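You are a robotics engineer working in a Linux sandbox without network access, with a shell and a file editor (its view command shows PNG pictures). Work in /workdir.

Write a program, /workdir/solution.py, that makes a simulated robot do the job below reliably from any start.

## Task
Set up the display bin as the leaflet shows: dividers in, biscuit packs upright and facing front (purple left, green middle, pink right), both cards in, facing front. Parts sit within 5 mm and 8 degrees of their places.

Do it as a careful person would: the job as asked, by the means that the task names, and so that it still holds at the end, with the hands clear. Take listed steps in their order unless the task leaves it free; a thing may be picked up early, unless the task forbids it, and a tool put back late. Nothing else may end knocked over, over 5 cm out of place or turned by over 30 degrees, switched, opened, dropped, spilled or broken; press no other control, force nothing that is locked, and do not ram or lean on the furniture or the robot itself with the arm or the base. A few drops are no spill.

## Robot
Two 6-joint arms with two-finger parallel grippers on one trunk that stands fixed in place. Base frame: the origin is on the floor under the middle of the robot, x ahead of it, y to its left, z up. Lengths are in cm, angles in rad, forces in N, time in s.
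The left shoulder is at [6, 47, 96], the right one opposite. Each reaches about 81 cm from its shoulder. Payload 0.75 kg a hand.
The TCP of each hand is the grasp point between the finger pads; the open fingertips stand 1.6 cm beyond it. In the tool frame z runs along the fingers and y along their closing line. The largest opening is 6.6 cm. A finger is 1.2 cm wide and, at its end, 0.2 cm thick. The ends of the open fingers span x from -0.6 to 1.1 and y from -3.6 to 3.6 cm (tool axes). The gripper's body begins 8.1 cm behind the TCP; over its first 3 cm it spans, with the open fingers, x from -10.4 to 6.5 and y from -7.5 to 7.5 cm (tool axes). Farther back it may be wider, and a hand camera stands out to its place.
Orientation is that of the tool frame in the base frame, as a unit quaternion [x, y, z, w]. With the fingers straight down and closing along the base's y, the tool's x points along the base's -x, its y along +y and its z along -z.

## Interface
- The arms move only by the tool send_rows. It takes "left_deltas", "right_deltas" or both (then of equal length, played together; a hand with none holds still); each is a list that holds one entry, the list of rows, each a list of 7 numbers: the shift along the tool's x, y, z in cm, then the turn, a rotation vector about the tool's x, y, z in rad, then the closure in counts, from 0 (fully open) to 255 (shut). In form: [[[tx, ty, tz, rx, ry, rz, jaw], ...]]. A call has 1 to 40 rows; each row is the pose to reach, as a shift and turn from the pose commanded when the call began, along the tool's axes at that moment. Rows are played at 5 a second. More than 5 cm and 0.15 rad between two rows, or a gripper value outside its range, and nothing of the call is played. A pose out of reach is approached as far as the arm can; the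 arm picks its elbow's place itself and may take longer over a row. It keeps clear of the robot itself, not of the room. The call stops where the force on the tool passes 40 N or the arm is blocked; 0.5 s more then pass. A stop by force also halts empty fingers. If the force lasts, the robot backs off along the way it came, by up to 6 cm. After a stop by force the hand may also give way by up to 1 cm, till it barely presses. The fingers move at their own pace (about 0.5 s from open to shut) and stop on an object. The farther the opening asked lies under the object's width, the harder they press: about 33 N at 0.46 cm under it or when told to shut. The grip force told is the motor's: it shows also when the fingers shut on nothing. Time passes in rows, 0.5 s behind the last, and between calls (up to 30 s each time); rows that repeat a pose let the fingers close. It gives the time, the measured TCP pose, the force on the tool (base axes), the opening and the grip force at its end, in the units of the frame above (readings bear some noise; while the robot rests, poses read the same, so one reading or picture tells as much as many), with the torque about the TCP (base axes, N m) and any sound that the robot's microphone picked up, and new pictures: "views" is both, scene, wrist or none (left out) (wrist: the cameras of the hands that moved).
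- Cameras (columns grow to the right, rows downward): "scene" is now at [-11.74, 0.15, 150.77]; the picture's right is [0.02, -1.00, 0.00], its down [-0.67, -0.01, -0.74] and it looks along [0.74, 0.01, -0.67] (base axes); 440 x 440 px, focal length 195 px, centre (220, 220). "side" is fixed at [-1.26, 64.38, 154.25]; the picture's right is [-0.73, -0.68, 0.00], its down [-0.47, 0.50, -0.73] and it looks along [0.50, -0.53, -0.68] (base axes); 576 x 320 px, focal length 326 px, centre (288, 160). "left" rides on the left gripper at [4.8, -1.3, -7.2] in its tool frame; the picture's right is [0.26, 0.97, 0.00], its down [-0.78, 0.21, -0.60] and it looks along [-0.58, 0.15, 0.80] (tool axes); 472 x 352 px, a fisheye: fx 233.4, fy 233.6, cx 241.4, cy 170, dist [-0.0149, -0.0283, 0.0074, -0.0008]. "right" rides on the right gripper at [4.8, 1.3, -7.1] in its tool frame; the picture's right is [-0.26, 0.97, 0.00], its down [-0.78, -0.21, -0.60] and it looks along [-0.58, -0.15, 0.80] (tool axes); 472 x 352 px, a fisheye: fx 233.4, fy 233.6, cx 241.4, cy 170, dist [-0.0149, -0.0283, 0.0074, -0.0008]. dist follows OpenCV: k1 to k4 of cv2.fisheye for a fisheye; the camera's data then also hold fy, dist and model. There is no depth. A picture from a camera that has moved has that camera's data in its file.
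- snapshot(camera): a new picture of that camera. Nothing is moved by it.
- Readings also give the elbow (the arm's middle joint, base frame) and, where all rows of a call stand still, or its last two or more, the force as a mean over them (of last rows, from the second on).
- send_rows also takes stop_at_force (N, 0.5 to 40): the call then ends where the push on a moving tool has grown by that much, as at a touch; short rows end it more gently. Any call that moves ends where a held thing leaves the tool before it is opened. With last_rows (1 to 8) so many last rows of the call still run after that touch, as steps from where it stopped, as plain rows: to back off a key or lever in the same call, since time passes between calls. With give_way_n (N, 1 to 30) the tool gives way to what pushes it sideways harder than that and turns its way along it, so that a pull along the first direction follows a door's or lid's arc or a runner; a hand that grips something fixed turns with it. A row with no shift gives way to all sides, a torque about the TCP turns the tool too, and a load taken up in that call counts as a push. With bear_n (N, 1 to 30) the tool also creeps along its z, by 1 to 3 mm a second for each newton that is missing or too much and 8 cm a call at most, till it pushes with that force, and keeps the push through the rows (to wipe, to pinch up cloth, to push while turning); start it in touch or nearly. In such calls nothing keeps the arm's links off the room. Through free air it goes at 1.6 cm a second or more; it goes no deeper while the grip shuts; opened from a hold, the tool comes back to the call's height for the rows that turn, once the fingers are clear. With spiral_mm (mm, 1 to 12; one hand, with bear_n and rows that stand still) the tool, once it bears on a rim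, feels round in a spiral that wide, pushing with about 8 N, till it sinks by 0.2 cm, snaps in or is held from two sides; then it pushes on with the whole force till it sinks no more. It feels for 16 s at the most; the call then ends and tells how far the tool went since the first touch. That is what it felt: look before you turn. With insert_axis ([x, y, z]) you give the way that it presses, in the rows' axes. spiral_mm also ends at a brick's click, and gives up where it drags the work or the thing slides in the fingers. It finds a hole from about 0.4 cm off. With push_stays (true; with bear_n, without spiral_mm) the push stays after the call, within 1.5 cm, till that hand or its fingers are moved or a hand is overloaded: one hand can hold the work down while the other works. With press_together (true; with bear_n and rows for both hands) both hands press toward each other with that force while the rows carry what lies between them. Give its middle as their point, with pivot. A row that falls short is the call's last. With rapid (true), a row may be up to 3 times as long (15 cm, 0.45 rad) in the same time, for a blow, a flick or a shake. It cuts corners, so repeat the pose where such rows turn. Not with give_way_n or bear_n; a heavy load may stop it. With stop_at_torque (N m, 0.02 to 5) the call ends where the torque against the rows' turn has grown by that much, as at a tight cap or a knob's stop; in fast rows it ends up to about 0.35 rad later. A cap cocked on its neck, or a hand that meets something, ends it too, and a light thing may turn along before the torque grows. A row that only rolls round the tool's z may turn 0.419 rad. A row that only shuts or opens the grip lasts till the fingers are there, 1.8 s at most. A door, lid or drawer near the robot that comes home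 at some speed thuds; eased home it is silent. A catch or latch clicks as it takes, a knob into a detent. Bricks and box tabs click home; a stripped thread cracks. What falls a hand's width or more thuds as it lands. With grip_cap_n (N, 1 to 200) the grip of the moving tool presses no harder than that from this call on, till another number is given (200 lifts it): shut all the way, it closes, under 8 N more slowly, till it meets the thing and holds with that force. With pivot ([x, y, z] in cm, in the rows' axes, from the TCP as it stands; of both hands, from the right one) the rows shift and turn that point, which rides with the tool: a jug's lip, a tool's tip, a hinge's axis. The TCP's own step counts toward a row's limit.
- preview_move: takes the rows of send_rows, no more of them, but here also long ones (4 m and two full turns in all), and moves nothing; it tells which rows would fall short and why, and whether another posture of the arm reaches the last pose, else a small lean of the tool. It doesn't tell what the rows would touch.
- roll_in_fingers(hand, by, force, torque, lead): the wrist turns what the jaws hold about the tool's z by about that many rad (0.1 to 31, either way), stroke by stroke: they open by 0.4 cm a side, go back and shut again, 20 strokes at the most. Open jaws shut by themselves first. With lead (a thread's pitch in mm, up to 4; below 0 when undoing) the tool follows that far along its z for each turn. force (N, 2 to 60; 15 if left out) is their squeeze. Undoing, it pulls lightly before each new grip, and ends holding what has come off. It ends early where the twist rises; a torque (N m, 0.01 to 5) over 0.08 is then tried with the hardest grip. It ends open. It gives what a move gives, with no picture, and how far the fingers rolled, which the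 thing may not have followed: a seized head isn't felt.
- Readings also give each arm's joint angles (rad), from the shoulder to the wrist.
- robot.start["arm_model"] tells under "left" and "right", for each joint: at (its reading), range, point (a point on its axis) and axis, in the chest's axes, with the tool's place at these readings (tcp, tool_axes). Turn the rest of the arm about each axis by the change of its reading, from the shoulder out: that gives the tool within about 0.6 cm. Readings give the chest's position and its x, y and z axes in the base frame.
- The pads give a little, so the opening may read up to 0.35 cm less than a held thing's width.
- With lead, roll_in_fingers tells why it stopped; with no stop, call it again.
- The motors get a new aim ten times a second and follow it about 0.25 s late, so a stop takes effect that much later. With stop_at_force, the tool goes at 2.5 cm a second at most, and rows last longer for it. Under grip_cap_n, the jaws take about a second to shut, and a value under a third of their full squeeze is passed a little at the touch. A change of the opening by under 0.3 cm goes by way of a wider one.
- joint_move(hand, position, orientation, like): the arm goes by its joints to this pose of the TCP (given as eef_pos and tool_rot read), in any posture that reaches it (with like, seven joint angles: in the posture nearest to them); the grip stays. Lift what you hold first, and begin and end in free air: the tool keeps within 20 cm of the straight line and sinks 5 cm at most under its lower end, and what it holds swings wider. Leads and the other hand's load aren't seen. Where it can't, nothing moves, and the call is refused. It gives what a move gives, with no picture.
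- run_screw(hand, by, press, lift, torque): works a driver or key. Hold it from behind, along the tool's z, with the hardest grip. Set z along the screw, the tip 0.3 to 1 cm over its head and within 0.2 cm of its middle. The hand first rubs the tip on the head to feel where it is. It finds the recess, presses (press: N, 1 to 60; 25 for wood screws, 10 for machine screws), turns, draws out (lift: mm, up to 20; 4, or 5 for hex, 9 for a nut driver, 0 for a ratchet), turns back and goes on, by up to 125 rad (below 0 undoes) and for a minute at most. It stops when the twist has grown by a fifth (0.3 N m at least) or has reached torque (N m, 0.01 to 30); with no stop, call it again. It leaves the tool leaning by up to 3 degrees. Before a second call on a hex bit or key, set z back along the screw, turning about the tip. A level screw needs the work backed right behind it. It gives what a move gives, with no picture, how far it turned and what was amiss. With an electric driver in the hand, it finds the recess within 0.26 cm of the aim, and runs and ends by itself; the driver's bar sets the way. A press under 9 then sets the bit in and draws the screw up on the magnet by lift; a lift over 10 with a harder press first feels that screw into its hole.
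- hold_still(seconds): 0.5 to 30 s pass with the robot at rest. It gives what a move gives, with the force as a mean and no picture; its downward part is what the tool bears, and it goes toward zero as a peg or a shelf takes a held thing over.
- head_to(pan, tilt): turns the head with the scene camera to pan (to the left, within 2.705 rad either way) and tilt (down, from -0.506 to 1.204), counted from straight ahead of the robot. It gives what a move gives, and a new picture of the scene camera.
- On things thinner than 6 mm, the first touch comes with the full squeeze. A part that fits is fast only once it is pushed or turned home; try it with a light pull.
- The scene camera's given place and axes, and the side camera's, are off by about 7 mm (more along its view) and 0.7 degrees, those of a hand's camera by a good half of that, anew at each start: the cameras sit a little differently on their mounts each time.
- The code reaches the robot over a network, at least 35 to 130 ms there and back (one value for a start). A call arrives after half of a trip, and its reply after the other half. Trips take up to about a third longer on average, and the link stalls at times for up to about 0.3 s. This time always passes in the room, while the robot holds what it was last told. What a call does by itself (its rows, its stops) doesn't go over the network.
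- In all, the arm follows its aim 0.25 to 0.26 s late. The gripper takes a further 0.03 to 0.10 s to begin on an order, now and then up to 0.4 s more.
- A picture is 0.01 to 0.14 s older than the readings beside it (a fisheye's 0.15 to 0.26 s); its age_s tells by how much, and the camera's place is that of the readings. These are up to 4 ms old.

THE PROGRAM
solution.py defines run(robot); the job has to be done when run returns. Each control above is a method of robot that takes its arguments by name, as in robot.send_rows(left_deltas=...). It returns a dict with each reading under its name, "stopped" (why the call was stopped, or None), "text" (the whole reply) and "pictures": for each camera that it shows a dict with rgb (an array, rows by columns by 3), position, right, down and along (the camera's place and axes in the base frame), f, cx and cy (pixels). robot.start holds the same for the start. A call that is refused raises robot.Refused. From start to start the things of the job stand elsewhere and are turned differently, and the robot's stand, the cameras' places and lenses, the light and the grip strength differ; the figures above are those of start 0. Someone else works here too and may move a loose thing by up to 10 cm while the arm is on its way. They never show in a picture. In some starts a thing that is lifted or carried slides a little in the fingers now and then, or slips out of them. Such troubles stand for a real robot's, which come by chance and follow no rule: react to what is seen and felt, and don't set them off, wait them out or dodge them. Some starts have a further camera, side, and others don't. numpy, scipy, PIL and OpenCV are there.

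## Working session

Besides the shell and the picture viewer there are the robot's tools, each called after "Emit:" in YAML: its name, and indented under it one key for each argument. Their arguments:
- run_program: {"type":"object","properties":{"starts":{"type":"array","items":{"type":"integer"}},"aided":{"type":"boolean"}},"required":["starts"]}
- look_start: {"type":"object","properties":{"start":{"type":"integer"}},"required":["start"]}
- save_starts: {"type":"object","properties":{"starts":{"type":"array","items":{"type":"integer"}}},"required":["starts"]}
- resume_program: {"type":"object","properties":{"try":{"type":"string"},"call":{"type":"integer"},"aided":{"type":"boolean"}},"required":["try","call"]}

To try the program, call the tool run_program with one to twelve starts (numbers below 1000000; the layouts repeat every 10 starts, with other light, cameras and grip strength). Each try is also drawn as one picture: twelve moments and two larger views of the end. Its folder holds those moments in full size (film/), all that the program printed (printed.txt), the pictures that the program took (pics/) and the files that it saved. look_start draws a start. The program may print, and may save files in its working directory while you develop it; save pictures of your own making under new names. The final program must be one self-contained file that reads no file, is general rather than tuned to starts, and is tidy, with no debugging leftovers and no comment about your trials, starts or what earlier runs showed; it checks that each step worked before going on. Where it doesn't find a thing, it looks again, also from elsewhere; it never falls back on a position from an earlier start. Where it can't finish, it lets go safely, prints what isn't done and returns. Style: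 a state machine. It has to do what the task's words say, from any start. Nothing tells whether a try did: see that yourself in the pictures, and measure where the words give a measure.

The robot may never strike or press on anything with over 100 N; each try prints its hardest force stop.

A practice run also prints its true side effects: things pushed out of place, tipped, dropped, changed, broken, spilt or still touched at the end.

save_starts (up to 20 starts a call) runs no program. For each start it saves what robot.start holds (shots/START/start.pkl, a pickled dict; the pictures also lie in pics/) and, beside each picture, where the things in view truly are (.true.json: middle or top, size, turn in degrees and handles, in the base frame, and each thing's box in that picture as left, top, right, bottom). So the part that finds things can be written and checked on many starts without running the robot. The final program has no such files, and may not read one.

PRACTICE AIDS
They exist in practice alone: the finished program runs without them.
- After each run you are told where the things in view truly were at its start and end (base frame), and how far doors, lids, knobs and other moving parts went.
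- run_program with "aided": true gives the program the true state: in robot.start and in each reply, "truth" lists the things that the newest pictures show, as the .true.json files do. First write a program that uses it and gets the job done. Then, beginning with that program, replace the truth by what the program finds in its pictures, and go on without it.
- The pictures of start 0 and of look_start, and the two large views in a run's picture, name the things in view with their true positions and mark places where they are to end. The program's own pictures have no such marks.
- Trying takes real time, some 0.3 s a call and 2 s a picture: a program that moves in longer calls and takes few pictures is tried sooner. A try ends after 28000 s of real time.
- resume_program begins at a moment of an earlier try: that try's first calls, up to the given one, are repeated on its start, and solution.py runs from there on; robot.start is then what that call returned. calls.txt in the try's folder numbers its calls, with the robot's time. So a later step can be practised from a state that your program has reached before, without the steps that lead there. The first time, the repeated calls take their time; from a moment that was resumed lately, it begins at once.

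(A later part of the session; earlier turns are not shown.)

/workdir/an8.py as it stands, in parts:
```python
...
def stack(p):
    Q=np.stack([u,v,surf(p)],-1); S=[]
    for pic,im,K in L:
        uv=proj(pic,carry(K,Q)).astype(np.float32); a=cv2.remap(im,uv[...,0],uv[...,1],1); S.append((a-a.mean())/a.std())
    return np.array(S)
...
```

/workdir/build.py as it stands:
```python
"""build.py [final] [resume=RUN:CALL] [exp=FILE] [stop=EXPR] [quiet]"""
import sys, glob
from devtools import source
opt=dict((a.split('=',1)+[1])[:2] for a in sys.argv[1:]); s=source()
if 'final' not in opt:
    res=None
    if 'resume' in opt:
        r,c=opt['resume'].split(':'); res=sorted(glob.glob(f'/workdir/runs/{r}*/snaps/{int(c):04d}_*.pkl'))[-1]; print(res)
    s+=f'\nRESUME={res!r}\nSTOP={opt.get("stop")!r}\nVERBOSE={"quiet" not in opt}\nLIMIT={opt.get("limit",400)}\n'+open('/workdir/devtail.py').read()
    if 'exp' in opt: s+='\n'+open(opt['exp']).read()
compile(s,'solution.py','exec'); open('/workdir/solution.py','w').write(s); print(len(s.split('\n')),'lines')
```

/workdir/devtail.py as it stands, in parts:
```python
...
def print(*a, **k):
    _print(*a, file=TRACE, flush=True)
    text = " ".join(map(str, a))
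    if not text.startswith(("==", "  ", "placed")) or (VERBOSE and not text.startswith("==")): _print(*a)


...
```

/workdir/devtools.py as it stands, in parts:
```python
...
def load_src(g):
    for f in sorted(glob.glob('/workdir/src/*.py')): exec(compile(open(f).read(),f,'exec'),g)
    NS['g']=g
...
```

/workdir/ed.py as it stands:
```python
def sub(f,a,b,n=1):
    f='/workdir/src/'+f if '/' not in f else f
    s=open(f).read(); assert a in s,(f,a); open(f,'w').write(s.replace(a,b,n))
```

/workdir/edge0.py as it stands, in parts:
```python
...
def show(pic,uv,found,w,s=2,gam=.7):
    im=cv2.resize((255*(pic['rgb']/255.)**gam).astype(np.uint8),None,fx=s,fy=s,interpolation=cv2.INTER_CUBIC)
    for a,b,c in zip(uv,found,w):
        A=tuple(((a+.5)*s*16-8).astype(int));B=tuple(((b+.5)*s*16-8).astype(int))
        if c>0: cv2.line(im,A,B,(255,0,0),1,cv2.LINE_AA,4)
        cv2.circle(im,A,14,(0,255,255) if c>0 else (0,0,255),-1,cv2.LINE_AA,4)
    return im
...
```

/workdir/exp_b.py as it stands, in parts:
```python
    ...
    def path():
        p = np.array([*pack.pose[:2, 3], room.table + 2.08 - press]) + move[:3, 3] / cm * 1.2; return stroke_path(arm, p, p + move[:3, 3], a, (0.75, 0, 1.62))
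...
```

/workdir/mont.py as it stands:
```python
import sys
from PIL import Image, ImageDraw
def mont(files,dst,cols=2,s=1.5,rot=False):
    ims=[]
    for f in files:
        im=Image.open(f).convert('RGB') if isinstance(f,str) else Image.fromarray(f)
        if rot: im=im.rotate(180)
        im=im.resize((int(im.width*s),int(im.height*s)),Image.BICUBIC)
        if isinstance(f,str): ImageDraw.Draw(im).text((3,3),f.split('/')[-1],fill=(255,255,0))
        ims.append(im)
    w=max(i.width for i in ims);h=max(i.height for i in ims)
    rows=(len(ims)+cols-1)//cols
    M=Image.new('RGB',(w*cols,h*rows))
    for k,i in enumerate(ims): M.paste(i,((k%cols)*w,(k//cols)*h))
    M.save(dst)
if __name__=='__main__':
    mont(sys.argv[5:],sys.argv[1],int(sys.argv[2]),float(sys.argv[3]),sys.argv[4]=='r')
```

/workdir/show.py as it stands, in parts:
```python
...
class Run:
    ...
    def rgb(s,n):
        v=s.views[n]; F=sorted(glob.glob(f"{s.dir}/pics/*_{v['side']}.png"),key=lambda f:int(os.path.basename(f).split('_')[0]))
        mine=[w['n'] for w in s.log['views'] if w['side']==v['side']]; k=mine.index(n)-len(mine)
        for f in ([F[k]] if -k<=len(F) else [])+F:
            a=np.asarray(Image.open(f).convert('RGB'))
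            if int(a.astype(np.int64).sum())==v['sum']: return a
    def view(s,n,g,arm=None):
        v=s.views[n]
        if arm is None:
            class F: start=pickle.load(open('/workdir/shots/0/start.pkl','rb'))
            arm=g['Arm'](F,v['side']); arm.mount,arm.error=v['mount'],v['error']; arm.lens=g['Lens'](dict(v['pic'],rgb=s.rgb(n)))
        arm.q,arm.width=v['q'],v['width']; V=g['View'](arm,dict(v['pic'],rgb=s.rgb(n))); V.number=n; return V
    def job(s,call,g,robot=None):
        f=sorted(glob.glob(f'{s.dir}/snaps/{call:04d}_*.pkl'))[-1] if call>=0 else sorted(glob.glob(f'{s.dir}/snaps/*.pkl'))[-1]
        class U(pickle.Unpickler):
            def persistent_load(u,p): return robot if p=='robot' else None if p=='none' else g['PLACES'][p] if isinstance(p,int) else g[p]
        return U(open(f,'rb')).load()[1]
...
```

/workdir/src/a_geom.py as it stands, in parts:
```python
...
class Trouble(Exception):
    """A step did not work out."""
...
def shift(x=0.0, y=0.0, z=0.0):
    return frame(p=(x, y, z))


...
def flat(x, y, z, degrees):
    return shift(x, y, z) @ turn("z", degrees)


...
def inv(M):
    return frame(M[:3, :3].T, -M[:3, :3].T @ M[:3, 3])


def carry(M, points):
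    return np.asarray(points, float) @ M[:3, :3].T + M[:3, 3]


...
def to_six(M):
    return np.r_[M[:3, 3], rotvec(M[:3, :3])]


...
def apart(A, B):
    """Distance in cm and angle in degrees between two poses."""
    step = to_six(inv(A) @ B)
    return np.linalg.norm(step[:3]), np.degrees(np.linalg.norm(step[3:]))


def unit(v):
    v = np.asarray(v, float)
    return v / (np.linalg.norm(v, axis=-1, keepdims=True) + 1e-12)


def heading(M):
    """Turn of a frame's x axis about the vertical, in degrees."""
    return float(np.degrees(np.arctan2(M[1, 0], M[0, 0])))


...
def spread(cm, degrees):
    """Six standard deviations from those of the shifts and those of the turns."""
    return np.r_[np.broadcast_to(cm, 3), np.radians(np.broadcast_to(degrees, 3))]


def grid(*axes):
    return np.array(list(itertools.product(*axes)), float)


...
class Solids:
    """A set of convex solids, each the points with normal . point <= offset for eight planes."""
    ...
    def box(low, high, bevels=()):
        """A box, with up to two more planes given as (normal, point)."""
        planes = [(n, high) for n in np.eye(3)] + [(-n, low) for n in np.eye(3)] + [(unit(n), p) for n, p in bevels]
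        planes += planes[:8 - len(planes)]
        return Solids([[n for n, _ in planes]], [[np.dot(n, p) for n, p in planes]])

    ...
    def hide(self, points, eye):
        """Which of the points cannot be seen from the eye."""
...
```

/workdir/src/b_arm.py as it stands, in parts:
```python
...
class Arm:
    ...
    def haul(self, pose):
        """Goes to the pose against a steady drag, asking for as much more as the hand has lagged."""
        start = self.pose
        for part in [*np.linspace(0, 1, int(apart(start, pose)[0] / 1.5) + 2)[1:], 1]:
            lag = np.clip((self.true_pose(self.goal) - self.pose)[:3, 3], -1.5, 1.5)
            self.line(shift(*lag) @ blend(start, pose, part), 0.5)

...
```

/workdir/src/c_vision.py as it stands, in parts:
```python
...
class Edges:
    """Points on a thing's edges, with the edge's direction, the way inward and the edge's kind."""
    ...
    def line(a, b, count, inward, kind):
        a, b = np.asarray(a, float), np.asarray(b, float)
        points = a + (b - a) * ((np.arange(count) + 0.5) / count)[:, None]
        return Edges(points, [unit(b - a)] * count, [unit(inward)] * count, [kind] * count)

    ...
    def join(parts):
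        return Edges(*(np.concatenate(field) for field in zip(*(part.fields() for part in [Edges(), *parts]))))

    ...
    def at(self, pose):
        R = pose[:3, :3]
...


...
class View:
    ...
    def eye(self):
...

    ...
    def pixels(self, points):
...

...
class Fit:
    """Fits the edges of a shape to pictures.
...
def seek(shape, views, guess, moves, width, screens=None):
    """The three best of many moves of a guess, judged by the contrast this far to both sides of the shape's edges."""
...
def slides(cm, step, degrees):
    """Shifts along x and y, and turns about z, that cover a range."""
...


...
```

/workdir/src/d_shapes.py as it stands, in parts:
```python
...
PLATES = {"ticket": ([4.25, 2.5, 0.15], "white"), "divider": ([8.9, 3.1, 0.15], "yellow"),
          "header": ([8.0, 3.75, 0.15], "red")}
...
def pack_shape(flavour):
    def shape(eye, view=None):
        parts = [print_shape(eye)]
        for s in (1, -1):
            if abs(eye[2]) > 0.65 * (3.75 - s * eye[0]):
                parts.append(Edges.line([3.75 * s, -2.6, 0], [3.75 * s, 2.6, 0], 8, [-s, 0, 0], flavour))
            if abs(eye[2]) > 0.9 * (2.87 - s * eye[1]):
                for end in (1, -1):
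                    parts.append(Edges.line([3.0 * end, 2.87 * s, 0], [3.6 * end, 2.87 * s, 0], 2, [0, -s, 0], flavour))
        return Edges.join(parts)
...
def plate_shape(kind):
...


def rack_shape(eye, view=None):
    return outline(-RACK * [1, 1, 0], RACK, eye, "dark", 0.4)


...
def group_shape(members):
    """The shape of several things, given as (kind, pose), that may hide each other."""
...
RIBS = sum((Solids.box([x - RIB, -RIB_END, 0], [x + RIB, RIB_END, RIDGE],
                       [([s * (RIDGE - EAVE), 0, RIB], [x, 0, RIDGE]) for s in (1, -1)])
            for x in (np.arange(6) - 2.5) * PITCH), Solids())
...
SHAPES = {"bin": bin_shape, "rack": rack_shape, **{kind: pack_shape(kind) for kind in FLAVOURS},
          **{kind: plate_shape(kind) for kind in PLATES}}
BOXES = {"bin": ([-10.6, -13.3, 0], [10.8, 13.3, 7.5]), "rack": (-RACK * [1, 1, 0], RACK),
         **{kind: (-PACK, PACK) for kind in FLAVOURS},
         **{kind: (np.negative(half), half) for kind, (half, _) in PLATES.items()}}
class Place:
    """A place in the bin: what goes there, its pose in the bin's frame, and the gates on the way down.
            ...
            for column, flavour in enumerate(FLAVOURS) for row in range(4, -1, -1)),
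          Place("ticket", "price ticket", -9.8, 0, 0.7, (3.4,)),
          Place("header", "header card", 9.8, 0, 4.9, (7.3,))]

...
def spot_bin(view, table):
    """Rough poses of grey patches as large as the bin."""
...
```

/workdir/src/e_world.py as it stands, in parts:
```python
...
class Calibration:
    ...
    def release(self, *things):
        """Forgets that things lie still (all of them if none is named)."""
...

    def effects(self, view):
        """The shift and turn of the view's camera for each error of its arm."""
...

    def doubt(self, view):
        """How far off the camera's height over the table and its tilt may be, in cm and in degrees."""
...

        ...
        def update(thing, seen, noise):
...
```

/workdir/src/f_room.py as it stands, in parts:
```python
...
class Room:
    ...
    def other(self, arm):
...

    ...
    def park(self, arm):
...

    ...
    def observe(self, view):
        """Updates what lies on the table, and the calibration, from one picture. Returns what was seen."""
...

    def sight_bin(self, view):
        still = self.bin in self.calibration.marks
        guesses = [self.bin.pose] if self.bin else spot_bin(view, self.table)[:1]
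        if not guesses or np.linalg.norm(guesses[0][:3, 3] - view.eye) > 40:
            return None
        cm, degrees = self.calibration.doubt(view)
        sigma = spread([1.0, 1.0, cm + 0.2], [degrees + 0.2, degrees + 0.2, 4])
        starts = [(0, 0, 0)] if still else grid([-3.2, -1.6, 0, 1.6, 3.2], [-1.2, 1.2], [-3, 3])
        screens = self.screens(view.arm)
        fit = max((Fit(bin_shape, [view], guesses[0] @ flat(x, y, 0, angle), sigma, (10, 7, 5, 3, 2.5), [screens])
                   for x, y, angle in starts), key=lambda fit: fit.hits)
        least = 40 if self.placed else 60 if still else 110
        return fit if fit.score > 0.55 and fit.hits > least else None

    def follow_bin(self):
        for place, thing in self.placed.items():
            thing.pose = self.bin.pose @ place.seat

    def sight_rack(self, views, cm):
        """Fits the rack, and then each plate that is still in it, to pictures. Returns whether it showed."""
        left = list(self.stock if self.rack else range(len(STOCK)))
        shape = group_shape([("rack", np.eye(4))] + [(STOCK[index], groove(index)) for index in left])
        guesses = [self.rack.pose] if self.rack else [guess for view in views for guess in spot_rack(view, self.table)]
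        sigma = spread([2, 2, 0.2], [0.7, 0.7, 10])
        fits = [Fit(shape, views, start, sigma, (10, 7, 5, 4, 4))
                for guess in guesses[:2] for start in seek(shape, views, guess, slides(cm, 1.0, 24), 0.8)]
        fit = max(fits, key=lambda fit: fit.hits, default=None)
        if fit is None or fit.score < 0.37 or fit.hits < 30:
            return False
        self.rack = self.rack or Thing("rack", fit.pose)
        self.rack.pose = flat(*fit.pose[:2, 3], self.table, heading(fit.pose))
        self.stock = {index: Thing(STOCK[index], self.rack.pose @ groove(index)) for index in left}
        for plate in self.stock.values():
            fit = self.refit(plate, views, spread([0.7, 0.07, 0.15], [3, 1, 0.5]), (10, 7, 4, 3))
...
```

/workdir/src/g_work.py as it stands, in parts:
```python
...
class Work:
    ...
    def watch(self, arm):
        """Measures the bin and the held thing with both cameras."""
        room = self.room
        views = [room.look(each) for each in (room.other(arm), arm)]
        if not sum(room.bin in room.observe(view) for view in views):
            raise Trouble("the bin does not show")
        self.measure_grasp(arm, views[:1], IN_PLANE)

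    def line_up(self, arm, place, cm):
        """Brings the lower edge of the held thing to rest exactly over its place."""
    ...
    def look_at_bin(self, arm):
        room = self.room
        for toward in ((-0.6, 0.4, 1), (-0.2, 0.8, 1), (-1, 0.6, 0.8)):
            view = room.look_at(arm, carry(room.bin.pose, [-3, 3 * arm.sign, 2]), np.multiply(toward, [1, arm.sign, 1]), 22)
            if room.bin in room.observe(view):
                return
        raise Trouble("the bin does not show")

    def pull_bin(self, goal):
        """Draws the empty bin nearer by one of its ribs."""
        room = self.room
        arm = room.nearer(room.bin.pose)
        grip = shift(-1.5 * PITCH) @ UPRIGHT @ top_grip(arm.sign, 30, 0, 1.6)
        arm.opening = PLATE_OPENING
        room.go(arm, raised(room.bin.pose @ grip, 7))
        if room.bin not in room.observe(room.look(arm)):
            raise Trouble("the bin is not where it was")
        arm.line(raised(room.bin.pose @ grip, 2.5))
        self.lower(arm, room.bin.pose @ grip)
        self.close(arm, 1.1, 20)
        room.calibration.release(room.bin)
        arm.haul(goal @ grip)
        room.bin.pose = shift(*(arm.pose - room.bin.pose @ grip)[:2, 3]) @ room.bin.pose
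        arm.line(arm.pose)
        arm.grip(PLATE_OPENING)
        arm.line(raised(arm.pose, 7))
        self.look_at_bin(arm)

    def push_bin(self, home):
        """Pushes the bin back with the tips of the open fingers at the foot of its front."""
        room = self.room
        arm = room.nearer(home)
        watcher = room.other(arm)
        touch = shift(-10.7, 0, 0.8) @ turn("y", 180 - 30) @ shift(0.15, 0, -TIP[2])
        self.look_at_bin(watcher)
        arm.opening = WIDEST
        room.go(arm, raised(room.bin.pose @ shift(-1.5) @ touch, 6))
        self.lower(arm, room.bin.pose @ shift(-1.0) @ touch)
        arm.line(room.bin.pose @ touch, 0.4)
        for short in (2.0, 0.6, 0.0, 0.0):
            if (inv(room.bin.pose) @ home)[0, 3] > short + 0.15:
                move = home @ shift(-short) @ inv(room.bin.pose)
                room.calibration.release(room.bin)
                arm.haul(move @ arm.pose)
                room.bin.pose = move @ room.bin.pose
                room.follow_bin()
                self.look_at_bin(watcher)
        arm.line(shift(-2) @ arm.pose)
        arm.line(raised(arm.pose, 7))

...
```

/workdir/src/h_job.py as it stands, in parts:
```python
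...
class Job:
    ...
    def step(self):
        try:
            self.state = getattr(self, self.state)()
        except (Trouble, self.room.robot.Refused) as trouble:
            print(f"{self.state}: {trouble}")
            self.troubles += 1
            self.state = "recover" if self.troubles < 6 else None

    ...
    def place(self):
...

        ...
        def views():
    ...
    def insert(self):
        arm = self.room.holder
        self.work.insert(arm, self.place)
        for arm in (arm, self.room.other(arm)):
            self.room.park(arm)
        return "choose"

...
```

Emit:
resume_program:
  try: "023_start2"
  call: 345
  aided: true

```text
start 2: the program ran to its end; ended at 550 s after 7 calls; force stops 0; side effects: none; picture: runs/024_start2/film.png
truly, at the start (base frame, cm): bin divider middle [74.1, -34.7, 77.6], turned -62.0 degrees; bin divider middle [76.8, -33.3, 77.6], turned -62.0 degrees; price ticket middle [71.3, -36.2, 77.0], turned -62.0 degrees; header card middle [79.5, -31.9, 78.2], turned -62.0 degrees; blueberry biscuit pack middle [55.3, -44.6, 75.0], turned -111.0 degrees; blueberry biscuit pack middle [37.5, 21.7, 75.0], turned -108.0 degrees; blueberry biscuit pack middle [70.6, 33.8, 75.0], turned -66.0 degrees; blueberry biscuit pack middle [44.4, -31.9, 75.0], turned -126.0 degrees; blueberry biscuit pack middle [54.1, 21.6, 75.0], turned -116.0 degrees; matcha biscuit pack middle [54.1, -32.3, 75.0], turned -86.0 degrees; matcha biscuit pack middle [53.1, 32.3, 75.0], turned -8.0 degrees; matcha biscuit pack middle [45.4, -47.0, 75.0], turned -69.0 degrees; matcha biscuit pack middle [53.4, 48.6, 75.0], turned -85.0 degrees; matcha biscuit pack middle [62.5, 49.3, 75.0], turned -83.0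 degrees; strawberry biscuit pack middle [43.9, 31.8, 75.0], turned -84.0 degrees; strawberry biscuit pack middle [45.7, -20.1, 75.0], turned -98.0 degrees
truly, at the end (base frame, cm): bin divider middle [42.2, 4.5, 77.5], turned -178.0 degrees; bin divider middle [42.5, -3.9, 77.5], turned -178.0 degrees; price ticket middle [32.5, -0.2, 77.1], turned -88.0 degrees; header card middle [52.5, 0.7, 82.7], turned -87.0 degrees; blueberry biscuit pack middle [35.4, -49.8, 75.0], turned 120.0 degrees; blueberry biscuit pack middle [37.5, 21.7, 75.0], turned -108.0 degrees; blueberry biscuit pack middle [70.6, 33.8, 75.0], turned -66.0 degrees; blueberry biscuit pack middle [44.4, -31.9, 75.0], turned -126.0 degrees; blueberry biscuit pack middle [54.1, 21.6, 75.0], turned -116.0 degrees; matcha biscuit pack middle [35.0, -28.0, 75.0], turned -29.0 degrees; matcha biscuit pack middle [53.1, 32.3, 75.0], turned -8.0 degrees; matcha biscuit pack middle [45.4, -47.0, 75.0], turned -69.0 degrees; matcha biscuit pack middle [53.4, 48.6, 75.0], turned -85.0 degrees; matcha biscuit pack middle [62.5, 49.3, 75.0], turned -83.0 degrees; strawberry biscuit pack middle [43.9, 31.8, 75.0], turned -84.0 degrees; strawberry biscuit pack middle [45.7, -20.1, 75.0], turned -98.0 degrees
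{'name': 'bin divider', 'centre': [42.2, 4.5, 77.5], 'size': [17.8, 0.3, 6.2], 'yaw': -178.0, 'tilt': 0, 'foot_top_z': [74.4, 80.6]}
{'name': 'bin divider', 'centre': [42.5, -3.9, 77.5], 'size': [17.8, 0.3, 6.2], 'yaw': -178.0, 'tilt': 3, 'foot_top_z': [74.4, 80.6]}
{'name': 'price ticket', 'centre': [32.5, -0.2, 77.1], 'size': [8.5, 0.3, 5.0], 'yaw': -88.0, 'tilt': 0, 'foot_top_z': [74.6, 79.6]}
{'name': 'header card', 'centre': [52.5, 0.7, 82.7], 'size': [16.0, 0.3, 7.5], 'yaw': -87.0, 'tilt': 0, 'foot_top_z': [79.0, 86.5]}
349 [10.5  21.55  9.45]
352 [ 9.9  15.08 16.27]
the left camera finds no place to look from
  table 74.15 offsets [array([-0.1, -0.1,  0.2, -1.7, -2.1, -2.1]), array([-0.5,  0.1, -0.7,  0.3,  1.9, -3.1])]
   bin [42.52 -0.08] 2.1
   rack [ 65.24 -37.06] -20.9
   15 packs: gr 54.0 48.0 -86 c2; pu 54.4 21.1 -117 c2; pu 71.1 33.1 -67 c2; gr 63.1 48.7 -84 c2; pi 64.6 22.0 -87 c2; pu 37.8 21.4 -108 c2; gr 53.5 31.8 -8 c2; pi 42.0 48.5 -88 c2; pi 44.3 31.4 -84 c2; pi 45.7 -20.5 -98 c2; pu 44.3 -32.2 -127 c2; pi 54.5 -19.6 -87 c2; gr 45.2 -47.3 -70 c2; gr 34.9 -28.3 -30 c2; pu 35.2 -50.0 120 c2
calls 352 pictures 2 robot time 550.1 real 9 cpu 3
```

```bash
cd /workdir; cat > t13.py <<'EOF'
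from show import *
g={}; load_src(g); globals().update({k:v for k,v in g.items() if k[0]!='_'})
r=Run('024_start2'); room=r.job(-1,g).room; B=room.bin.pose; ims=[]
for n,Y in ((349,8.35),(352,8.35)):
    V=r.view(n,g); S=110
    x,z=np.meshgrid(-np.arange(-13,-7,1/S),-np.arange(-10,-3,1/S)); P=np.stack([x,0*x+Y,z],-1)
    im=cv2.remap(r.rgb(n),V.pixels(carry(B,P)).astype(np.float32),None,cv2.INTER_CUBIC); im=(255*(im/255.)**.8).astype(np.uint8)
    for a in range(7,13):
        for b in range(3,11): cv2.circle(im,(int((13-a)*S),int((10-b)*S)),3,(0,0,255),-1); cv2.putText(im,f'{a},{b}',(int((13-a)*S)+3,int((10-b)*S)-3),0,.4,(0,0,255))
    ims.append(im)
mont(ims,'/workdir/v/a.png',2,1)
EOF
python t13.py
```

```text
(no output)
```

View /workdir/v/a.png

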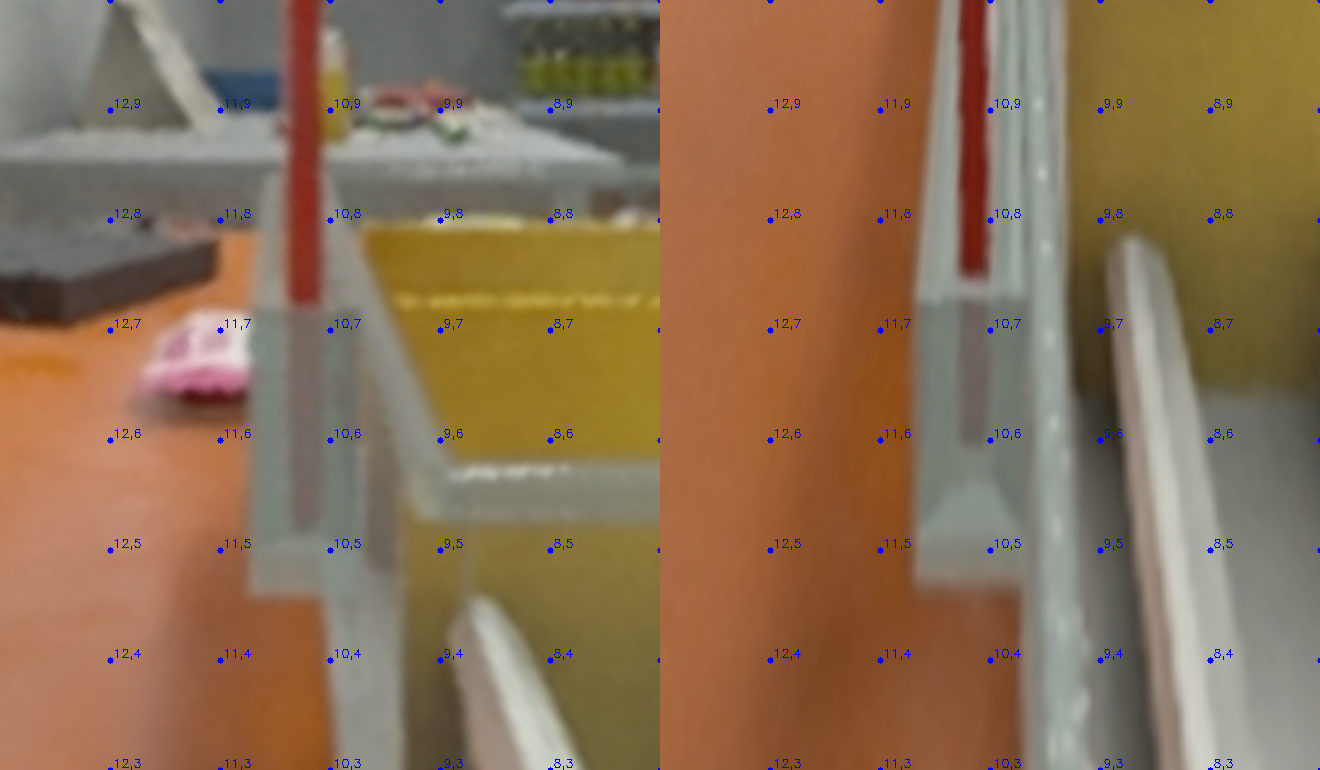

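```bash
cd /workdir
cat > /tmp/e.py <<'EOF'
import sys,re; sys.path.insert(0,'/workdir')
from ed import sub
sub('d_shapes.py','Place("ticket", "price ticket", -9.8, 0, 0.7, (3.4,))','Place("ticket", "price ticket", -9.85, 0, 0.6, (3.4,))')
sub('d_shapes.py','Place("header", "header card", 9.8, 0, 4.9, (7.3,))','Place("header", "header card", 10.18, 0, 5.0, (7.3,))')
sub('d_shapes.py','''def rack_shape(''','''def ticket_shape(eye, view=None):
    """The yellow price box and the red band on the ticket's face, or its outline where the face does not show."""
    if unit(eye)[2] < 0.3:
        return plate_shape("ticket")(eye)
    parts = []
    for left, bottom, right, top, kind in ((0.74, -2.03, 3.83, 0.32, "yellow"), (-3.97, 1.44, 3.97, 2.27, "red")):
        corners = np.array([[left, bottom, 0.15], [right, bottom, 0.15], [right, top, 0.15], [left, top, 0.15]])
        for a, b in zip(corners, np.roll(corners, -1, 0)):
            parts.append(Edges.line(a, b, int(np.linalg.norm(b - a) / 0.4), np.cross([0, 0, 1], b - a), kind))
    return Edges.join(parts)


def rack_shape(''')
sub('d_shapes.py','''          **{kind: plate_shape(kind) for kind in PLATES}}''','''          "ticket": ticket_shape, "divider": plate_shape("divider"), "header": plate_shape("header")}''')
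sub('d_shapes.py','''    def shape(eye, view=None):
        solids = sum((Solids.box(*BOXES[kind]).at(pose) for kind, pose in members), Solids())
        edges = Edges.join([SHAPES[kind](carry(inv(pose), eye)).at(pose) for kind, pose in members])
        return edges[~solids.hide(edges.points, eye)]
    return shape
''','''    solids = [(RIBS if kind == "bin" else Solids.box(*BOXES[kind])).at(pose) for kind, pose in members]
    others = [sum(solids[:i] + solids[i + 1:], Solids()) for i in range(len(members))]

    def shape(eye, view=None):
        parts = [SHAPES[kind](carry(inv(pose), eye)).at(pose) for kind, pose in members]
        return Edges.join([edges[~screens.hide(edges.points, eye)] for edges, screens in zip(parts, others)])
    return shape
''')
s=open('/workdir/src/f_room.py').read()
a=s.index('    def sight_bin('); b=s.index('    def follow_bin(')
s=s[:a]+'''    def sight_bin(self, view):
        """Fits the bin's own edges. An empty bin that has been moved is sought; others have to be where they are thought."""
        guesses = [self.bin.pose] if self.bin else spot_bin(view, self.table)[:1]
        if not guesses or np.linalg.norm(guesses[0][:3, 3] - view.eye) > 40:
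            return None
        cm, degrees = self.calibration.doubt(view)
        sigma = spread([1.0, 1.0, cm + 0.2], [degrees + 0.2, degrees + 0.2, 4])
        known = self.placed or self.bin in self.calibration.marks
        starts = [(0, 0, 0)] if known else grid([-3.2, -1.6, 0, 1.6, 3.2], [-1.2, 0, 1.2], [-3, 3])
        screens, reaches = [self.screens(view.arm)], (6, 4, 3, 2.5) if self.placed else (10, 7, 5, 3, 2.5)
        fit = max((Fit(bin_shape, [view], guesses[0] @ flat(x, y, 0, angle), sigma, reaches, screens)
                   for x, y, angle in starts), key=lambda fit: fit.hits)
        least = 40 if self.placed else 60 if known else 110
        return fit if fit.score > 0.6 and fit.hits > least else None

    def sight_display(self, view, cm):
        """Fits the bin together with what stands in it, up to so many cm from where it is thought. Returns its pose or None."""
        members = [(place.kind, place.seat) for place in self.placed]
        screens = self.screens(view.arm, self.placed.values())
        starts = [self.bin.pose]
        if cm and members:
            starts += list(seek(group_shape(members), [view], self.bin.pose, slides(cm, 0.8, 3 * cm), 0.4, screens))
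        shape, sigma = group_shape([("bin", np.eye(4)), *members]), spread([1.5, 1.5, 0.15], [0.4, 0.4, 6])
        fit = max((Fit(shape, [view], start, sigma, (9, 6, 5, 4), [screens]) for start in starts), key=lambda fit: fit.hits)
        print("  display %.2f/%d" % (fit.score, fit.count), (to_six(inv(self.bin.pose) @ fit.pose) * [10, 10, 10, 57, 57, 57]).round(1))
        return flat(*fit.pose[:2, 3], self.table, heading(fit.pose)) if fit.score > 0.5 and fit.hits > 40 else None

    def move_bin(self, pose):
        self.calibration.release(self.bin)
        self.bin.pose = pose
        self.follow_bin()

'''+s[b:]
open('/workdir/src/f_room.py','w').write(s)
sub('g_work.py','''        if not sum(room.bin in room.observe(view) for view in views):
            raise Trouble("the bin does not show")
''','''        if not sum(room.bin in room.observe(view) for view in views):
            pose = room.sight_display(views[0], 0)
            if pose is None or apart(pose, room.bin.pose)[0] > 0.5:
                raise Trouble("the bin is not where it was")
''')
sub('g_work.py','''            if room.bin in room.observe(view):
                return
        raise''','''            pose = room.sight_display(view, 2) if room.placed else None
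            if pose is not None:
                room.move_bin(pose)
            if room.bin in room.observe(view) or pose is not None:
                return
        raise''')
sub('g_work.py','''        room.calibration.release(room.bin)
        arm.haul(goal @ grip)
        room.bin.pose = shift(*(arm.pose - room.bin.pose @ grip)[:2, 3]) @ room.bin.pose
''','''        arm.haul(goal @ grip)
        room.move_bin(shift(*(arm.pose - room.bin.pose @ grip)[:2, 3]) @ room.bin.pose)
''')
sub('g_work.py','''                room.calibration.release(room.bin)
                arm.haul(move @ arm.pose)
                room.bin.pose = move @ room.bin.pose
                room.follow_bin()
''','''                arm.haul(move @ arm.pose)
                room.move_bin(move @ room.bin.pose)
''')
sub('h_job.py','self.troubles < 6','self.troubles < 12')
sub('h_job.py','''        for arm in (arm, self.room.other(arm)):
            self.room.park(arm)
        return "choose"''','''        self.room.park(arm)
        return "choose"''')
EOF
python /tmp/e.py; python build.py limit=1800 quiet; timeout 20 python fake.py | tail -3
```

```text
2131 lines
```

Emit:
run_program:
  starts: [2,3,5,7]

```text
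start 2: the program ran to its end; ended at 191 s after 128 calls; force stops 0; side effects: none; picture: runs/025_start2/film.png
truly, at the start (base frame, cm): bin divider middle [74.1, -34.7, 77.6], turned -62.0 degrees; bin divider middle [76.8, -33.3, 77.6], turned -62.0 degrees; price ticket middle [71.3, -36.2, 77.0], turned -62.0 degrees; header card middle [79.5, -31.9, 78.2], turned -62.0 degrees; blueberry biscuit pack middle [55.3, -44.6, 75.0], turned -111.0 degrees; blueberry biscuit pack middle [37.5, 21.7, 75.0], turned -108.0 degrees; blueberry biscuit pack middle [70.6, 33.8, 75.0], turned -66.0 degrees; blueberry biscuit pack middle [44.4, -31.9, 75.0], turned -126.0 degrees; blueberry biscuit pack middle [54.1, 21.6, 75.0], turned -116.0 degrees; matcha biscuit pack middle [54.1, -32.3, 75.0], turned -86.0 degrees; matcha biscuit pack middle [53.1, 32.3, 75.0], turned -8.0 degrees; matcha biscuit pack middle [45.4, -47.0, 75.0], turned -69.0 degrees; matcha biscuit pack middle [53.4, 48.6, 75.0], turned -85.0 degrees; matcha biscuit pack middle [62.5, 49.3, 75.0], turned -83.0 degrees; strawberry biscuit pack middle [43.9, 31.8, 75.0], turned -84.0 degrees; strawberry biscuit pack middle [45.7, -20.1, 75.0], turned -98.0 degrees
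truly, at the end (base frame, cm): bin divider middle [74.1, -34.7, 77.6], turned -62.0 degrees; bin divider middle [76.8, -33.3, 77.6], turned -62.0 degrees; price ticket middle [71.3, -36.2, 77.0], turned -62.0 degrees; header card middle [79.5, -31.9, 78.2], turned -62.0 degrees; blueberry biscuit pack middle [55.3, -44.6, 75.0], turned -111.0 degrees; blueberry biscuit pack middle [37.5, 21.7, 75.0], turned -108.0 degrees; blueberry biscuit pack middle [70.6, 33.8, 75.0], turned -66.0 degrees; blueberry biscuit pack middle [44.4, -31.9, 75.0], turned -126.0 degrees; blueberry biscuit pack middle [54.1, 21.6, 75.0], turned -116.0 degrees; matcha biscuit pack middle [54.1, -32.3, 75.0], turned -86.0 degrees; matcha biscuit pack middle [53.1, 32.3, 75.0], turned -8.0 degrees; matcha biscuit pack middle [45.4, -47.0, 75.0], turned -69.0 degrees; matcha biscuit pack middle [53.4, 48.6, 75.0], turned -85.0 degrees; matcha biscuit pack middle [62.5, 49.3, 75.0], turned -83.0 degrees; strawberry biscuit pack middle [43.9, 31.8, 75.0], turned -84.0 degrees; strawberry biscuit pack middle [45.7, -20.1, 75.0], turned -98.0 degrees
Traceback (most recent call last):
  File "solution.py", line 2123, in run
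    job.step()
    ~~~~~~~~^^
  File "solution.py", line 1735, in step
    self.state = getattr(self, self.state)()
                 ~~~~~~~~~~~~~~~~~~~~~~~~~^^
  File "solution.py", line 1862, in take_plate
    if self.rack_cost(arm)(room.rack.pose) > 0.6:
       ~~~~~~~~~~~~~~~~~~~^^^^^^^^^^^^^^^^
  File "solution.py", line 1855, in <lambda>
    return lambda pose: max(1.0 - min(1.0, max(arm.reserve(pose @ groove(index) @ grip) for grip in grips))
                        ~~~^^^^^^^^^^^^^^^^^^^^^^^^^^^^^^^^^^^^^^^^^^^^^^^^^^^^^^^^^^^^^^^^^^^^^^^^^^^^^^^^
  File "solution.py", line 1855, in <genexpr>
    return lambda pose: max(1.0 - min(1.0, max(arm.reserve(pose @ groove(index) @ grip) for grip in grips))
                                           ~~~^^^^^^^^^^^^^^^^^^^^^^^^^^^^^^^^^^^^^^^^^^^^^^^^^^^^^^^^^^^^
ValueError: max() iterable argument is empty

calls 128 pictures 34 robot time 190.7 real 130 cpu 15

start 3: the program ran to its end; ended at 220 s after 140 calls; force stops 0; side effects: none; picture: runs/025_start3/film.png
truly, at the start (base frame, cm): bin divider middle [65.7, -35.1, 77.6], turned -104.0 degrees; bin divider middle [68.6, -35.8, 77.6], turned -104.0 degrees; price ticket middle [62.6, -34.3, 77.0], turned -104.0 degrees; header card middle [71.6, -36.5, 78.2], turned -104.0 degrees; blueberry biscuit pack middle [54.8, -45.8, 75.0], turned -89.0 degrees; blueberry biscuit pack middle [31.1, 15.7, 75.0], turned -81.0 degrees; blueberry biscuit pack middle [74.1, 31.6, 75.0], turned -93.0 degrees; blueberry biscuit pack middle [38.5, -31.9, 75.0], turned -97.0 degrees; blueberry biscuit pack middle [55.4, 20.8, 75.0], turned -108.0 degrees; matcha biscuit pack middle [52.4, -32.7, 75.0], turned -69.0 degrees; matcha biscuit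 pack middle [55.2, 31.2, 75.0], turned -78.0 degrees; matcha biscuit pack middle [45.1, -44.3, 75.0], turned -86.0 degrees; matcha biscuit pack middle [53.3, 46.3, 75.0], turned -94.0 degrees; matcha biscuit pack middle [61.9, 42.2, 75.0], turned -93.0 degrees; strawberry biscuit pack middle [42.4, 25.3, 75.0], turned -2.0 degrees; strawberry biscuit pack middle [41.2, -21.2, 75.0], turned -117.0 degrees
truly, at the end (base frame, cm): bin divider middle [65.7, -35.1, 77.6], turned -104.0 degrees; bin divider middle [68.6, -35.8, 77.6], turned -104.0 degrees; price ticket middle [62.6, -34.3, 77.0], turned -104.0 degrees; header card middle [71.6, -36.5, 78.2], turned -104.0 degrees; blueberry biscuit pack middle [54.8, -45.8, 75.0], turned -89.0 degrees; blueberry biscuit pack middle [31.5, 22.4, 75.0], turned -179.0 degrees; blueberry biscuit pack middle [74.1, 31.6, 75.0], turned -93.0 degrees; blueberry biscuit pack middle [38.5, -31.9, 75.0], turned -97.0 degrees; blueberry biscuit pack middle [55.4, 20.8, 75.0], turned -108.0 degrees; matcha biscuit pack middle [52.4, -32.7, 75.0], turned -69.0 degrees; matcha biscuit pack middle [55.2, 31.2, 75.0], turned -78.0 degrees; matcha biscuit pack middle [45.1, -44.3, 75.0], turned -86.0 degrees; matcha biscuit pack middle [53.3, 46.3, 75.0], turned -94.0 degrees; matcha biscuit pack middle [61.9, 42.2, 75.0], turned -93.0 degrees; strawberry biscuit pack middle [42.4, 25.3, 75.0], turned -2.0 degrees; strawberry biscuit pack middle [41.2, -21.2, 75.0], turned -117.0 degrees
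Traceback (most recent call last):
  File "solution.py", line 2123, in run
    job.step()
    ~~~~~~~~^^
  File "solution.py", line 1735, in step
    self.state = getattr(self, self.state)()
                 ~~~~~~~~~~~~~~~~~~~~~~~~~^^
  File "solution.py", line 1862, in take_plate
    if self.rack_cost(arm)(room.rack.pose) > 0.6:
       ~~~~~~~~~~~~~~~~~~~^^^^^^^^^^^^^^^^
  File "solution.py", line 1855, in <lambda>
    return lambda pose: max(1.0 - min(1.0, max(arm.reserve(pose @ groove(index) @ grip) for grip in grips))
                        ~~~^^^^^^^^^^^^^^^^^^^^^^^^^^^^^^^^^^^^^^^^^^^^^^^^^^^^^^^^^^^^^^^^^^^^^^^^^^^^^^^^
  File "solution.py", line 1855, in <genexpr>
    return lambda pose: max(1.0 - min(1.0, max(arm.reserve(pose @ groove(index) @ grip) for grip in grips))
                                           ~~~^^^^^^^^^^^^^^^^^^^^^^^^^^^^^^^^^^^^^^^^^^^^^^^^^^^^^^^^^^^^
ValueError: max() iterable argument is empty

calls 140 pictures 36 robot time 219.6 real 148 cpu 16

start 5: the program ran to its end; ended at 1424 s after 889 calls; force stops 0; side effects: none; picture: runs/025_start5/film.png
truly, at the start (base frame, cm): bin divider middle [65.7, -36.3, 77.6], turned -98.0 degrees; bin divider middle [68.7, -36.7, 77.6], turned -98.0 degrees; price ticket middle [62.6, -35.8, 77.0], turned -98.0 degrees; header card middle [71.7, -37.1, 78.2], turned -98.0 degrees; blueberry biscuit pack middle [66.0, -53.0, 75.0], turned 118.0 degrees; blueberry biscuit pack middle [35.5, 9.8, 75.0], turned -62.0 degrees; blueberry biscuit pack middle [63.5, 28.1, 75.0], turned -92.0 degrees; blueberry biscuit pack middle [32.7, -31.2, 75.0], turned -129.0 degrees; blueberry biscuit pack middle [45.7, 15.6, 75.0], turned -75.0 degrees; matcha biscuit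 pack middle [51.7, -36.8, 75.0], turned -76.0 degrees; matcha biscuit pack middle [55.5, 21.0, 75.0], turned -94.0 degrees; matcha biscuit pack middle [53.3, -53.9, 75.0], turned -56.0 degrees; matcha biscuit pack middle [52.4, 34.7, 75.0], turned -81.0 degrees; matcha biscuit pack middle [64.6, 41.6, 75.0], turned -96.0 degrees; strawberry biscuit pack middle [43.3, 28.7, 75.0], turned -92.0 degrees; strawberry biscuit pack middle [45.6, -25.2, 75.0], turned -90.0 degrees
truly, at the end (base frame, cm): bin divider middle [42.7, -0.2, 77.5], turned -177.0 degrees; bin divider middle [43.2, -8.8, 77.5], turned -177.0 degrees; price ticket middle [57.4, -35.4, 77.0], turned -97.0 degrees; header card middle [66.2, -36.5, 78.2], turned -97.0 degrees; blueberry biscuit pack middle [45.5, 4.2, 77.3], turned -87.0 degrees; blueberry biscuit pack middle [35.9, 3.7, 77.3], turned -87.0 degrees; blueberry biscuit pack middle [42.3, 3.9, 77.3], turned -87.0 degrees; blueberry biscuit pack middle [48.7, 4.4, 77.3], turned -87.0 degrees; blueberry biscuit pack middle [39.1, 3.7, 77.3], turned -87.0 degrees; matcha biscuit pack middle [36.4, -4.9, 77.3], turned -87.0 degrees; matcha biscuit pack middle [49.3, -4.2, 77.3], turned -87.0 degrees; matcha biscuit pack middle [39.6, -4.7, 77.3], turned -87.0 degrees; matcha biscuit pack middle [46.0, -4.5, 77.3], turned -87.0 degrees; matcha biscuit pack middle [42.8, -4.5, 77.3], turned -87.0 degrees; strawberry biscuit pack middle [49.7, -12.6, 77.3], turned -87.0 degrees; strawberry biscuit pack middle [45.6, -25.2, 75.0], turned -90.0 degrees
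expect [ 67.7  -54.56] 161.65997427343896 from [ 66.22 -52.02] 118.5817657618652
found []
take_pack: the left hand was stopped
push_pack: no push helps
push_pack: no push helps
push_pack: no push helps
push_pack: no push helps
push_pack: no push helps
push_pack: no push helps
push_pack: no push helps
push_pack: no push helps
push_pack: no push helps
push_pack: no push helps
push_pack: no push helps
calls 889 pictures 176 robot time 1424.4 real 1138 cpu 111

start 7: the program ran to its end; ended at 300 s after 190 calls; force stops 0; side effects: w divider0 is still touched; picture: runs/025_start7/film.png
truly, at the start (base frame, cm): bin divider middle [75.6, -31.4, 77.6], turned -121.0 degrees; bin divider middle [78.2, -33.0, 77.6], turned -121.0 degrees; price ticket middle [72.9, -29.8, 77.0], turned -121.0 degrees; header card middle [80.8, -34.6, 78.2], turned -121.0 degrees; blueberry biscuit pack middle [57.6, -46.6, 75.0], turned -60.0 degrees; blueberry biscuit pack middle [38.3, 21.2, 75.0], turned -90.0 degrees; blueberry biscuit pack middle [72.2, 33.8, 75.0], turned -78.0 degrees; blueberry biscuit pack middle [34.7, -31.8, 75.0], turned -119.0 degrees; blueberry biscuit pack middle [48.3, 21.2, 75.0], turned -106.0 degrees; matcha biscuit pack middle [56.9, -33.7, 75.0], turned 81.0 degrees; matcha biscuit pack middle [55.4, 33.2, 75.0], turned -56.0 degrees; matcha biscuit pack middle [39.4, -44.5, 75.0], turned -102.0 degrees; matcha biscuit pack middle [55.0, 45.0, 75.0], turned -91.0 degrees; matcha biscuit pack middle [68.2, 45.7, 75.0], turned -115.0 degrees; strawberry biscuit pack middle [34.9, 32.4, 75.0], turned -73.0 degrees; strawberry biscuit pack middle [32.0, -15.1, 75.0], turned -87.0 degrees
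truly, at the end (base frame, cm): bin divider middle [67.5, -29.9, 77.7], turned -124.0 degrees; bin divider middle [70.2, -31.6, 77.6], turned -124.0 degrees; price ticket middle [65.3, -28.3, 77.0], turned -124.0 degrees; header card middle [73.2, -33.6, 78.2], turned -124.0 degrees; blueberry biscuit pack middle [57.6, -46.6, 75.0], turned -60.0 degrees; blueberry biscuit pack middle [38.3, 21.2, 75.0], turned -90.0 degrees; blueberry biscuit pack middle [72.2, 33.8, 75.0], turned -78.0 degrees; blueberry biscuit pack middle [34.7, -31.8, 75.0], turned -119.0 degrees; blueberry biscuit pack middle [48.3, 21.2, 75.0], turned -106.0 degrees; matcha biscuit pack middle [49.0, -50.3, 75.0], turned -60.0 degrees; matcha biscuit pack middle [55.4, 33.2, 75.0], turned -56.0 degrees; matcha biscuit pack middle [39.4, -44.5, 75.0], turned -102.0 degrees; matcha biscuit pack middle [55.0, 45.0, 75.0], turned -91.0 degrees; matcha biscuit pack middle [68.2, 45.7, 75.0], turned -115.0 degrees; strawberry biscuit pack middle [34.9, 32.4, 75.0], turned -73.0 degrees; strawberry biscuit pack middle [29.5, -21.9, 75.0], turned -31.0 degrees
pull_rack: the right hand cannot reach along its way
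Traceback (most recent call last):
  File "solution.py", line 2123, in run
    job.step()
    ~~~~~~~~^^
  File "solution.py", line 1735, in step
    self.state = getattr(self, self.state)()
                 ~~~~~~~~~~~~~~~~~~~~~~~~~^^
  File "solution.py", line 1985, in recover
    self.work.get_clear(arm)
    ~~~~~~~~~~~~~~~~~~~^^^^^
  File "solution.py", line 1480, in get_clear
    ways = [arm.pose @ shift(z=-5)] * near_other + [raised(arm.pose, 8), arm.pose @ shift(z=-6), raised(arm.pose, 4)]
           ~~~~~~~~~~~~~~~~~~~~~~~~~^~~~~~~~~~~~
TypeError: can't multiply sequence by non-int of type 'numpy.bool'

calls 190 pictures 43 robot time 299.8 real 210 cpu 23
```

```bash
cd /workdir; grep -v "off \[" runs/025_start5/trace.txt | grep -v "choose" | cut -c1-90 | sed 's/  */ /g' | tr '\n' ';' | cut -c1-5200; echo; grep -c "off \[" runs/025_start5/trace.txt; grep -A3 "call " runs/025_start5/trace.txt | head
```

```text
== 0 calibrate t=0;== 32 survey t=40;== 104 shift_pack t=164;== 118 pull_bin t=186;== 137 take_plate t=212;== 140 pull_rack t=217;== 140 shift_pack t=217;== 154 take_plate t=240;== 158 pull_rack t=248;== 158 shift_pack t=248;== 171 take_plate t=268;== 175 pull_rack t=276;== 180 take_plate t=287;== 189 insert t=302; down [-0.1 1.3 -0.1 -0.2 0.2 -0.5];placed left divider 0.98/49 [-0.5 1.6 -0.3 0.1 0.4 -0.6];== 224 take_plate t=354;== 233 insert t=369; down [ 0.3 1.7 -0.4 -0.1 0.2 -0.5];placed right divider 0.93/52 [ 0.1 1.4 -0.6 -0.3 0.6 -0.7];== 262 take_pack t=408;== 262 shift_pack t=408;== 276 take_pack t=430;== 285 hand_over t=446;== 296 insert t=472; down [ 0.5 5. 1.2 -0.1 -0.1 -0.9];placed purple pack 5 0.88/33 [ 0.2 -0.6 -0.5 0.2 -1.5 0.4];== 316 take_pack t=500;== 316 shift_pack t=500;== 316 push_pack t=500;expect [ 67.7 -54.56] 161.65997427343896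 from [ 66.22 -52.02] 118.5817657618652;found [];== 324 search t=516;== 355 take_pack t=572;== 364 hand_over t=586;== 374 insert t=605; down [ 0.2 4.1 0.6 0.2 -0.3 0.3];placed purple pack 4 0.85/33 [-0.2 -0.3 0.1 0.1 -1.2 0.5];== 395 take_pack t=633;== 402 hand_over t=646;== 414 insert t=673; down [ 0.8 4.2 -0.1 -0.1 -0.1 0.3];placed purple pack 3 0.89/33 [ 1.6 -1.3 -1. 0.1 0. -0.2];== 434 take_pack t=700;== 441 hand_over t=714;== 451 insert t=732; down [1.4 4.9 0.3 0.1 0.1 1.8];placed purple pack 2 0.91/33 [ 1.5 -0.8 -0.3 0.3 -1.2 0.6];== 475 take_pack t=764;== 483 hand_over t=781;== 493 insert t=801; down [1. 3.9 0.3 0.2 0.1 1.2];placed purple pack 1 0.88/32 [-0.3 -1. -0.4 0.4 -1.2 0.9];== 517 take_pack t=831;== 524 hand_over t=846;== 534 insert t=865; down [ 1.7 4.2 -0. 0.1 -0.2 0.5];placed green pack 5 0.85/33 [ 1. -1.1 -0.9 0. 0.1 -0.1];== 579 take_pack t=913;== 587 hand_over t=930;== 597 insert t=950; down [ 1.7 4.2 0.6 0. -0.3 0.3];placed green pack 4 0.86/33 [ 2. 0.1 -1.5 -0.3 -0.7 0.2];== 621 take_pack t=981; [call 634] stopped in row 5 (left hand): the held thing left the tool; the commanded pos;take_pack: the left hand was stopped;== 634 recover t=1003;== 637 search t=1006;== 641 take_pack t=1012;== 641 shift_pack t=1012;== 654 take_pack t=1032;== 666 hand_over t=1050;== 676 insert t=1070; down [ 0.4 3.5 0.9 -0.4 0.1 1.3];placed green pack 3 0.91/33 [ 0.4 -0.6 -0.2 0. 0.9 0.2];== 696 take_pack t=1098;== 706 hand_over t=1111;== 717 insert t=1138; down [-0.4 2.7 1.6 -0.3 -0.2 -0.3];placed green pack 2 0.88/33 [-0.3 -0.2 -0.3 0. -0.9 0.4];== 737 take_pack t=1164;== 744 hand_over t=1179;== 754 insert t=1199; down [-0.3 4.8 1.7 -0.1 -0.4 -0.7];placed green pack 1 0.79/33 [-0.1 -0.3 -0. 0.3 -1. 0.4];== 775 take_pack t=1225;== 783 hand_over t=1237;== 794 insert t=1261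; down [-0.3 2.2 1.6 -0.4 -0.1 0.3];placed pink pack 5 0.94/33 [-1.1 -1.2 -0.9 0.2 -0. 0.6];== 815 take_pack t=1290;== 815 shift_pack t=1290;== 829 take_pack t=1314;== 837 hand_over t=1330;== 847 insert t=1349; down [-0.7 2.7 1.2 -0.2 0. 0.2];placed pink pack 4 0.90/33 [ 0.5 -0.7 -0.1 0.5 0.9 0.1];== 869 take_pack t=1379;== 869 shift_pack t=1379;== 869 push_pack t=1379;push_pack: no push helps;== 869 recover t=1379;== 871 take_pack t=1384;== 871 shift_pack t=1384;== 871 push_pack t=1384;push_pack: no push helps;== 871 recover t=1384;== 873 take_pack t=1388;== 873 shift_pack t=1388;== 873 push_pack t=1388;push_pack: no push helps;== 873 recover t=1388;== 875 take_pack t=1393;== 875 shift_pack t=1393;== 875 push_pack t=1393;push_pack: no push helps;== 875 recover t=1393;== 877 take_pack t=1397;== 877 shift_pack t=1397;== 877 push_pack t=1397;push_pack: no push helps;== 877 recover t=1397;== 879 take_pack t=1402;== 879 shift_pack t=1402;== 879 push_pack t=1402;push_pack: no push helps;== 879 recover t=1402;== 881 take_pack t=1406;== 881 shift_pack t=1406;== 881 push_pack t=1406;push_pack: no push helps;== 881 recover t=1406;== 883 take_pack t=1411;== 883 shift_pack t=1411;== 883 push_pack t=1411;push_pack: no push helps;== 883 recover t=1411;== 885 take_pack t=1415;== 885 shift_pack t=1415;== 885 push_pack t=1415;push_pack: no push helps;== 885 recover t=1415;== 887 take_pack t=1420;== 887 shift_pack t=1420;== 887 push_pack t=1420;push_pack: no push helps;== 887 recover t=1420;== 889 take_pack t=1424;== 889 shift_pack t=1424;== 889 push_pack t=1424;push_pack: no push helps; table 74.10 offsets [array([-0.6, 0.1, 0.3, 4.1, 2.3, -4.4]), array([ 0.8, -0.1, 0.; bin [42.51 -3.87] 3.8; rack [ 61.9 -35.34] -4.8; 3 packs: pi 66.1 15.4 -104 c2; pi 45.5 -24.6 -89 c2; pi 41.1 -50.0 -90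 c2;calls 889 pictures 176 robot time 1424.4 real 1138 cpu 111;

18
  [call 634] stopped in row 5 (left hand): the held thing left the tool; the commanded pose is now the measured one []
take_pack: the left hand was stopped
== 634 recover t=1003
== 637 choose t=1006
```

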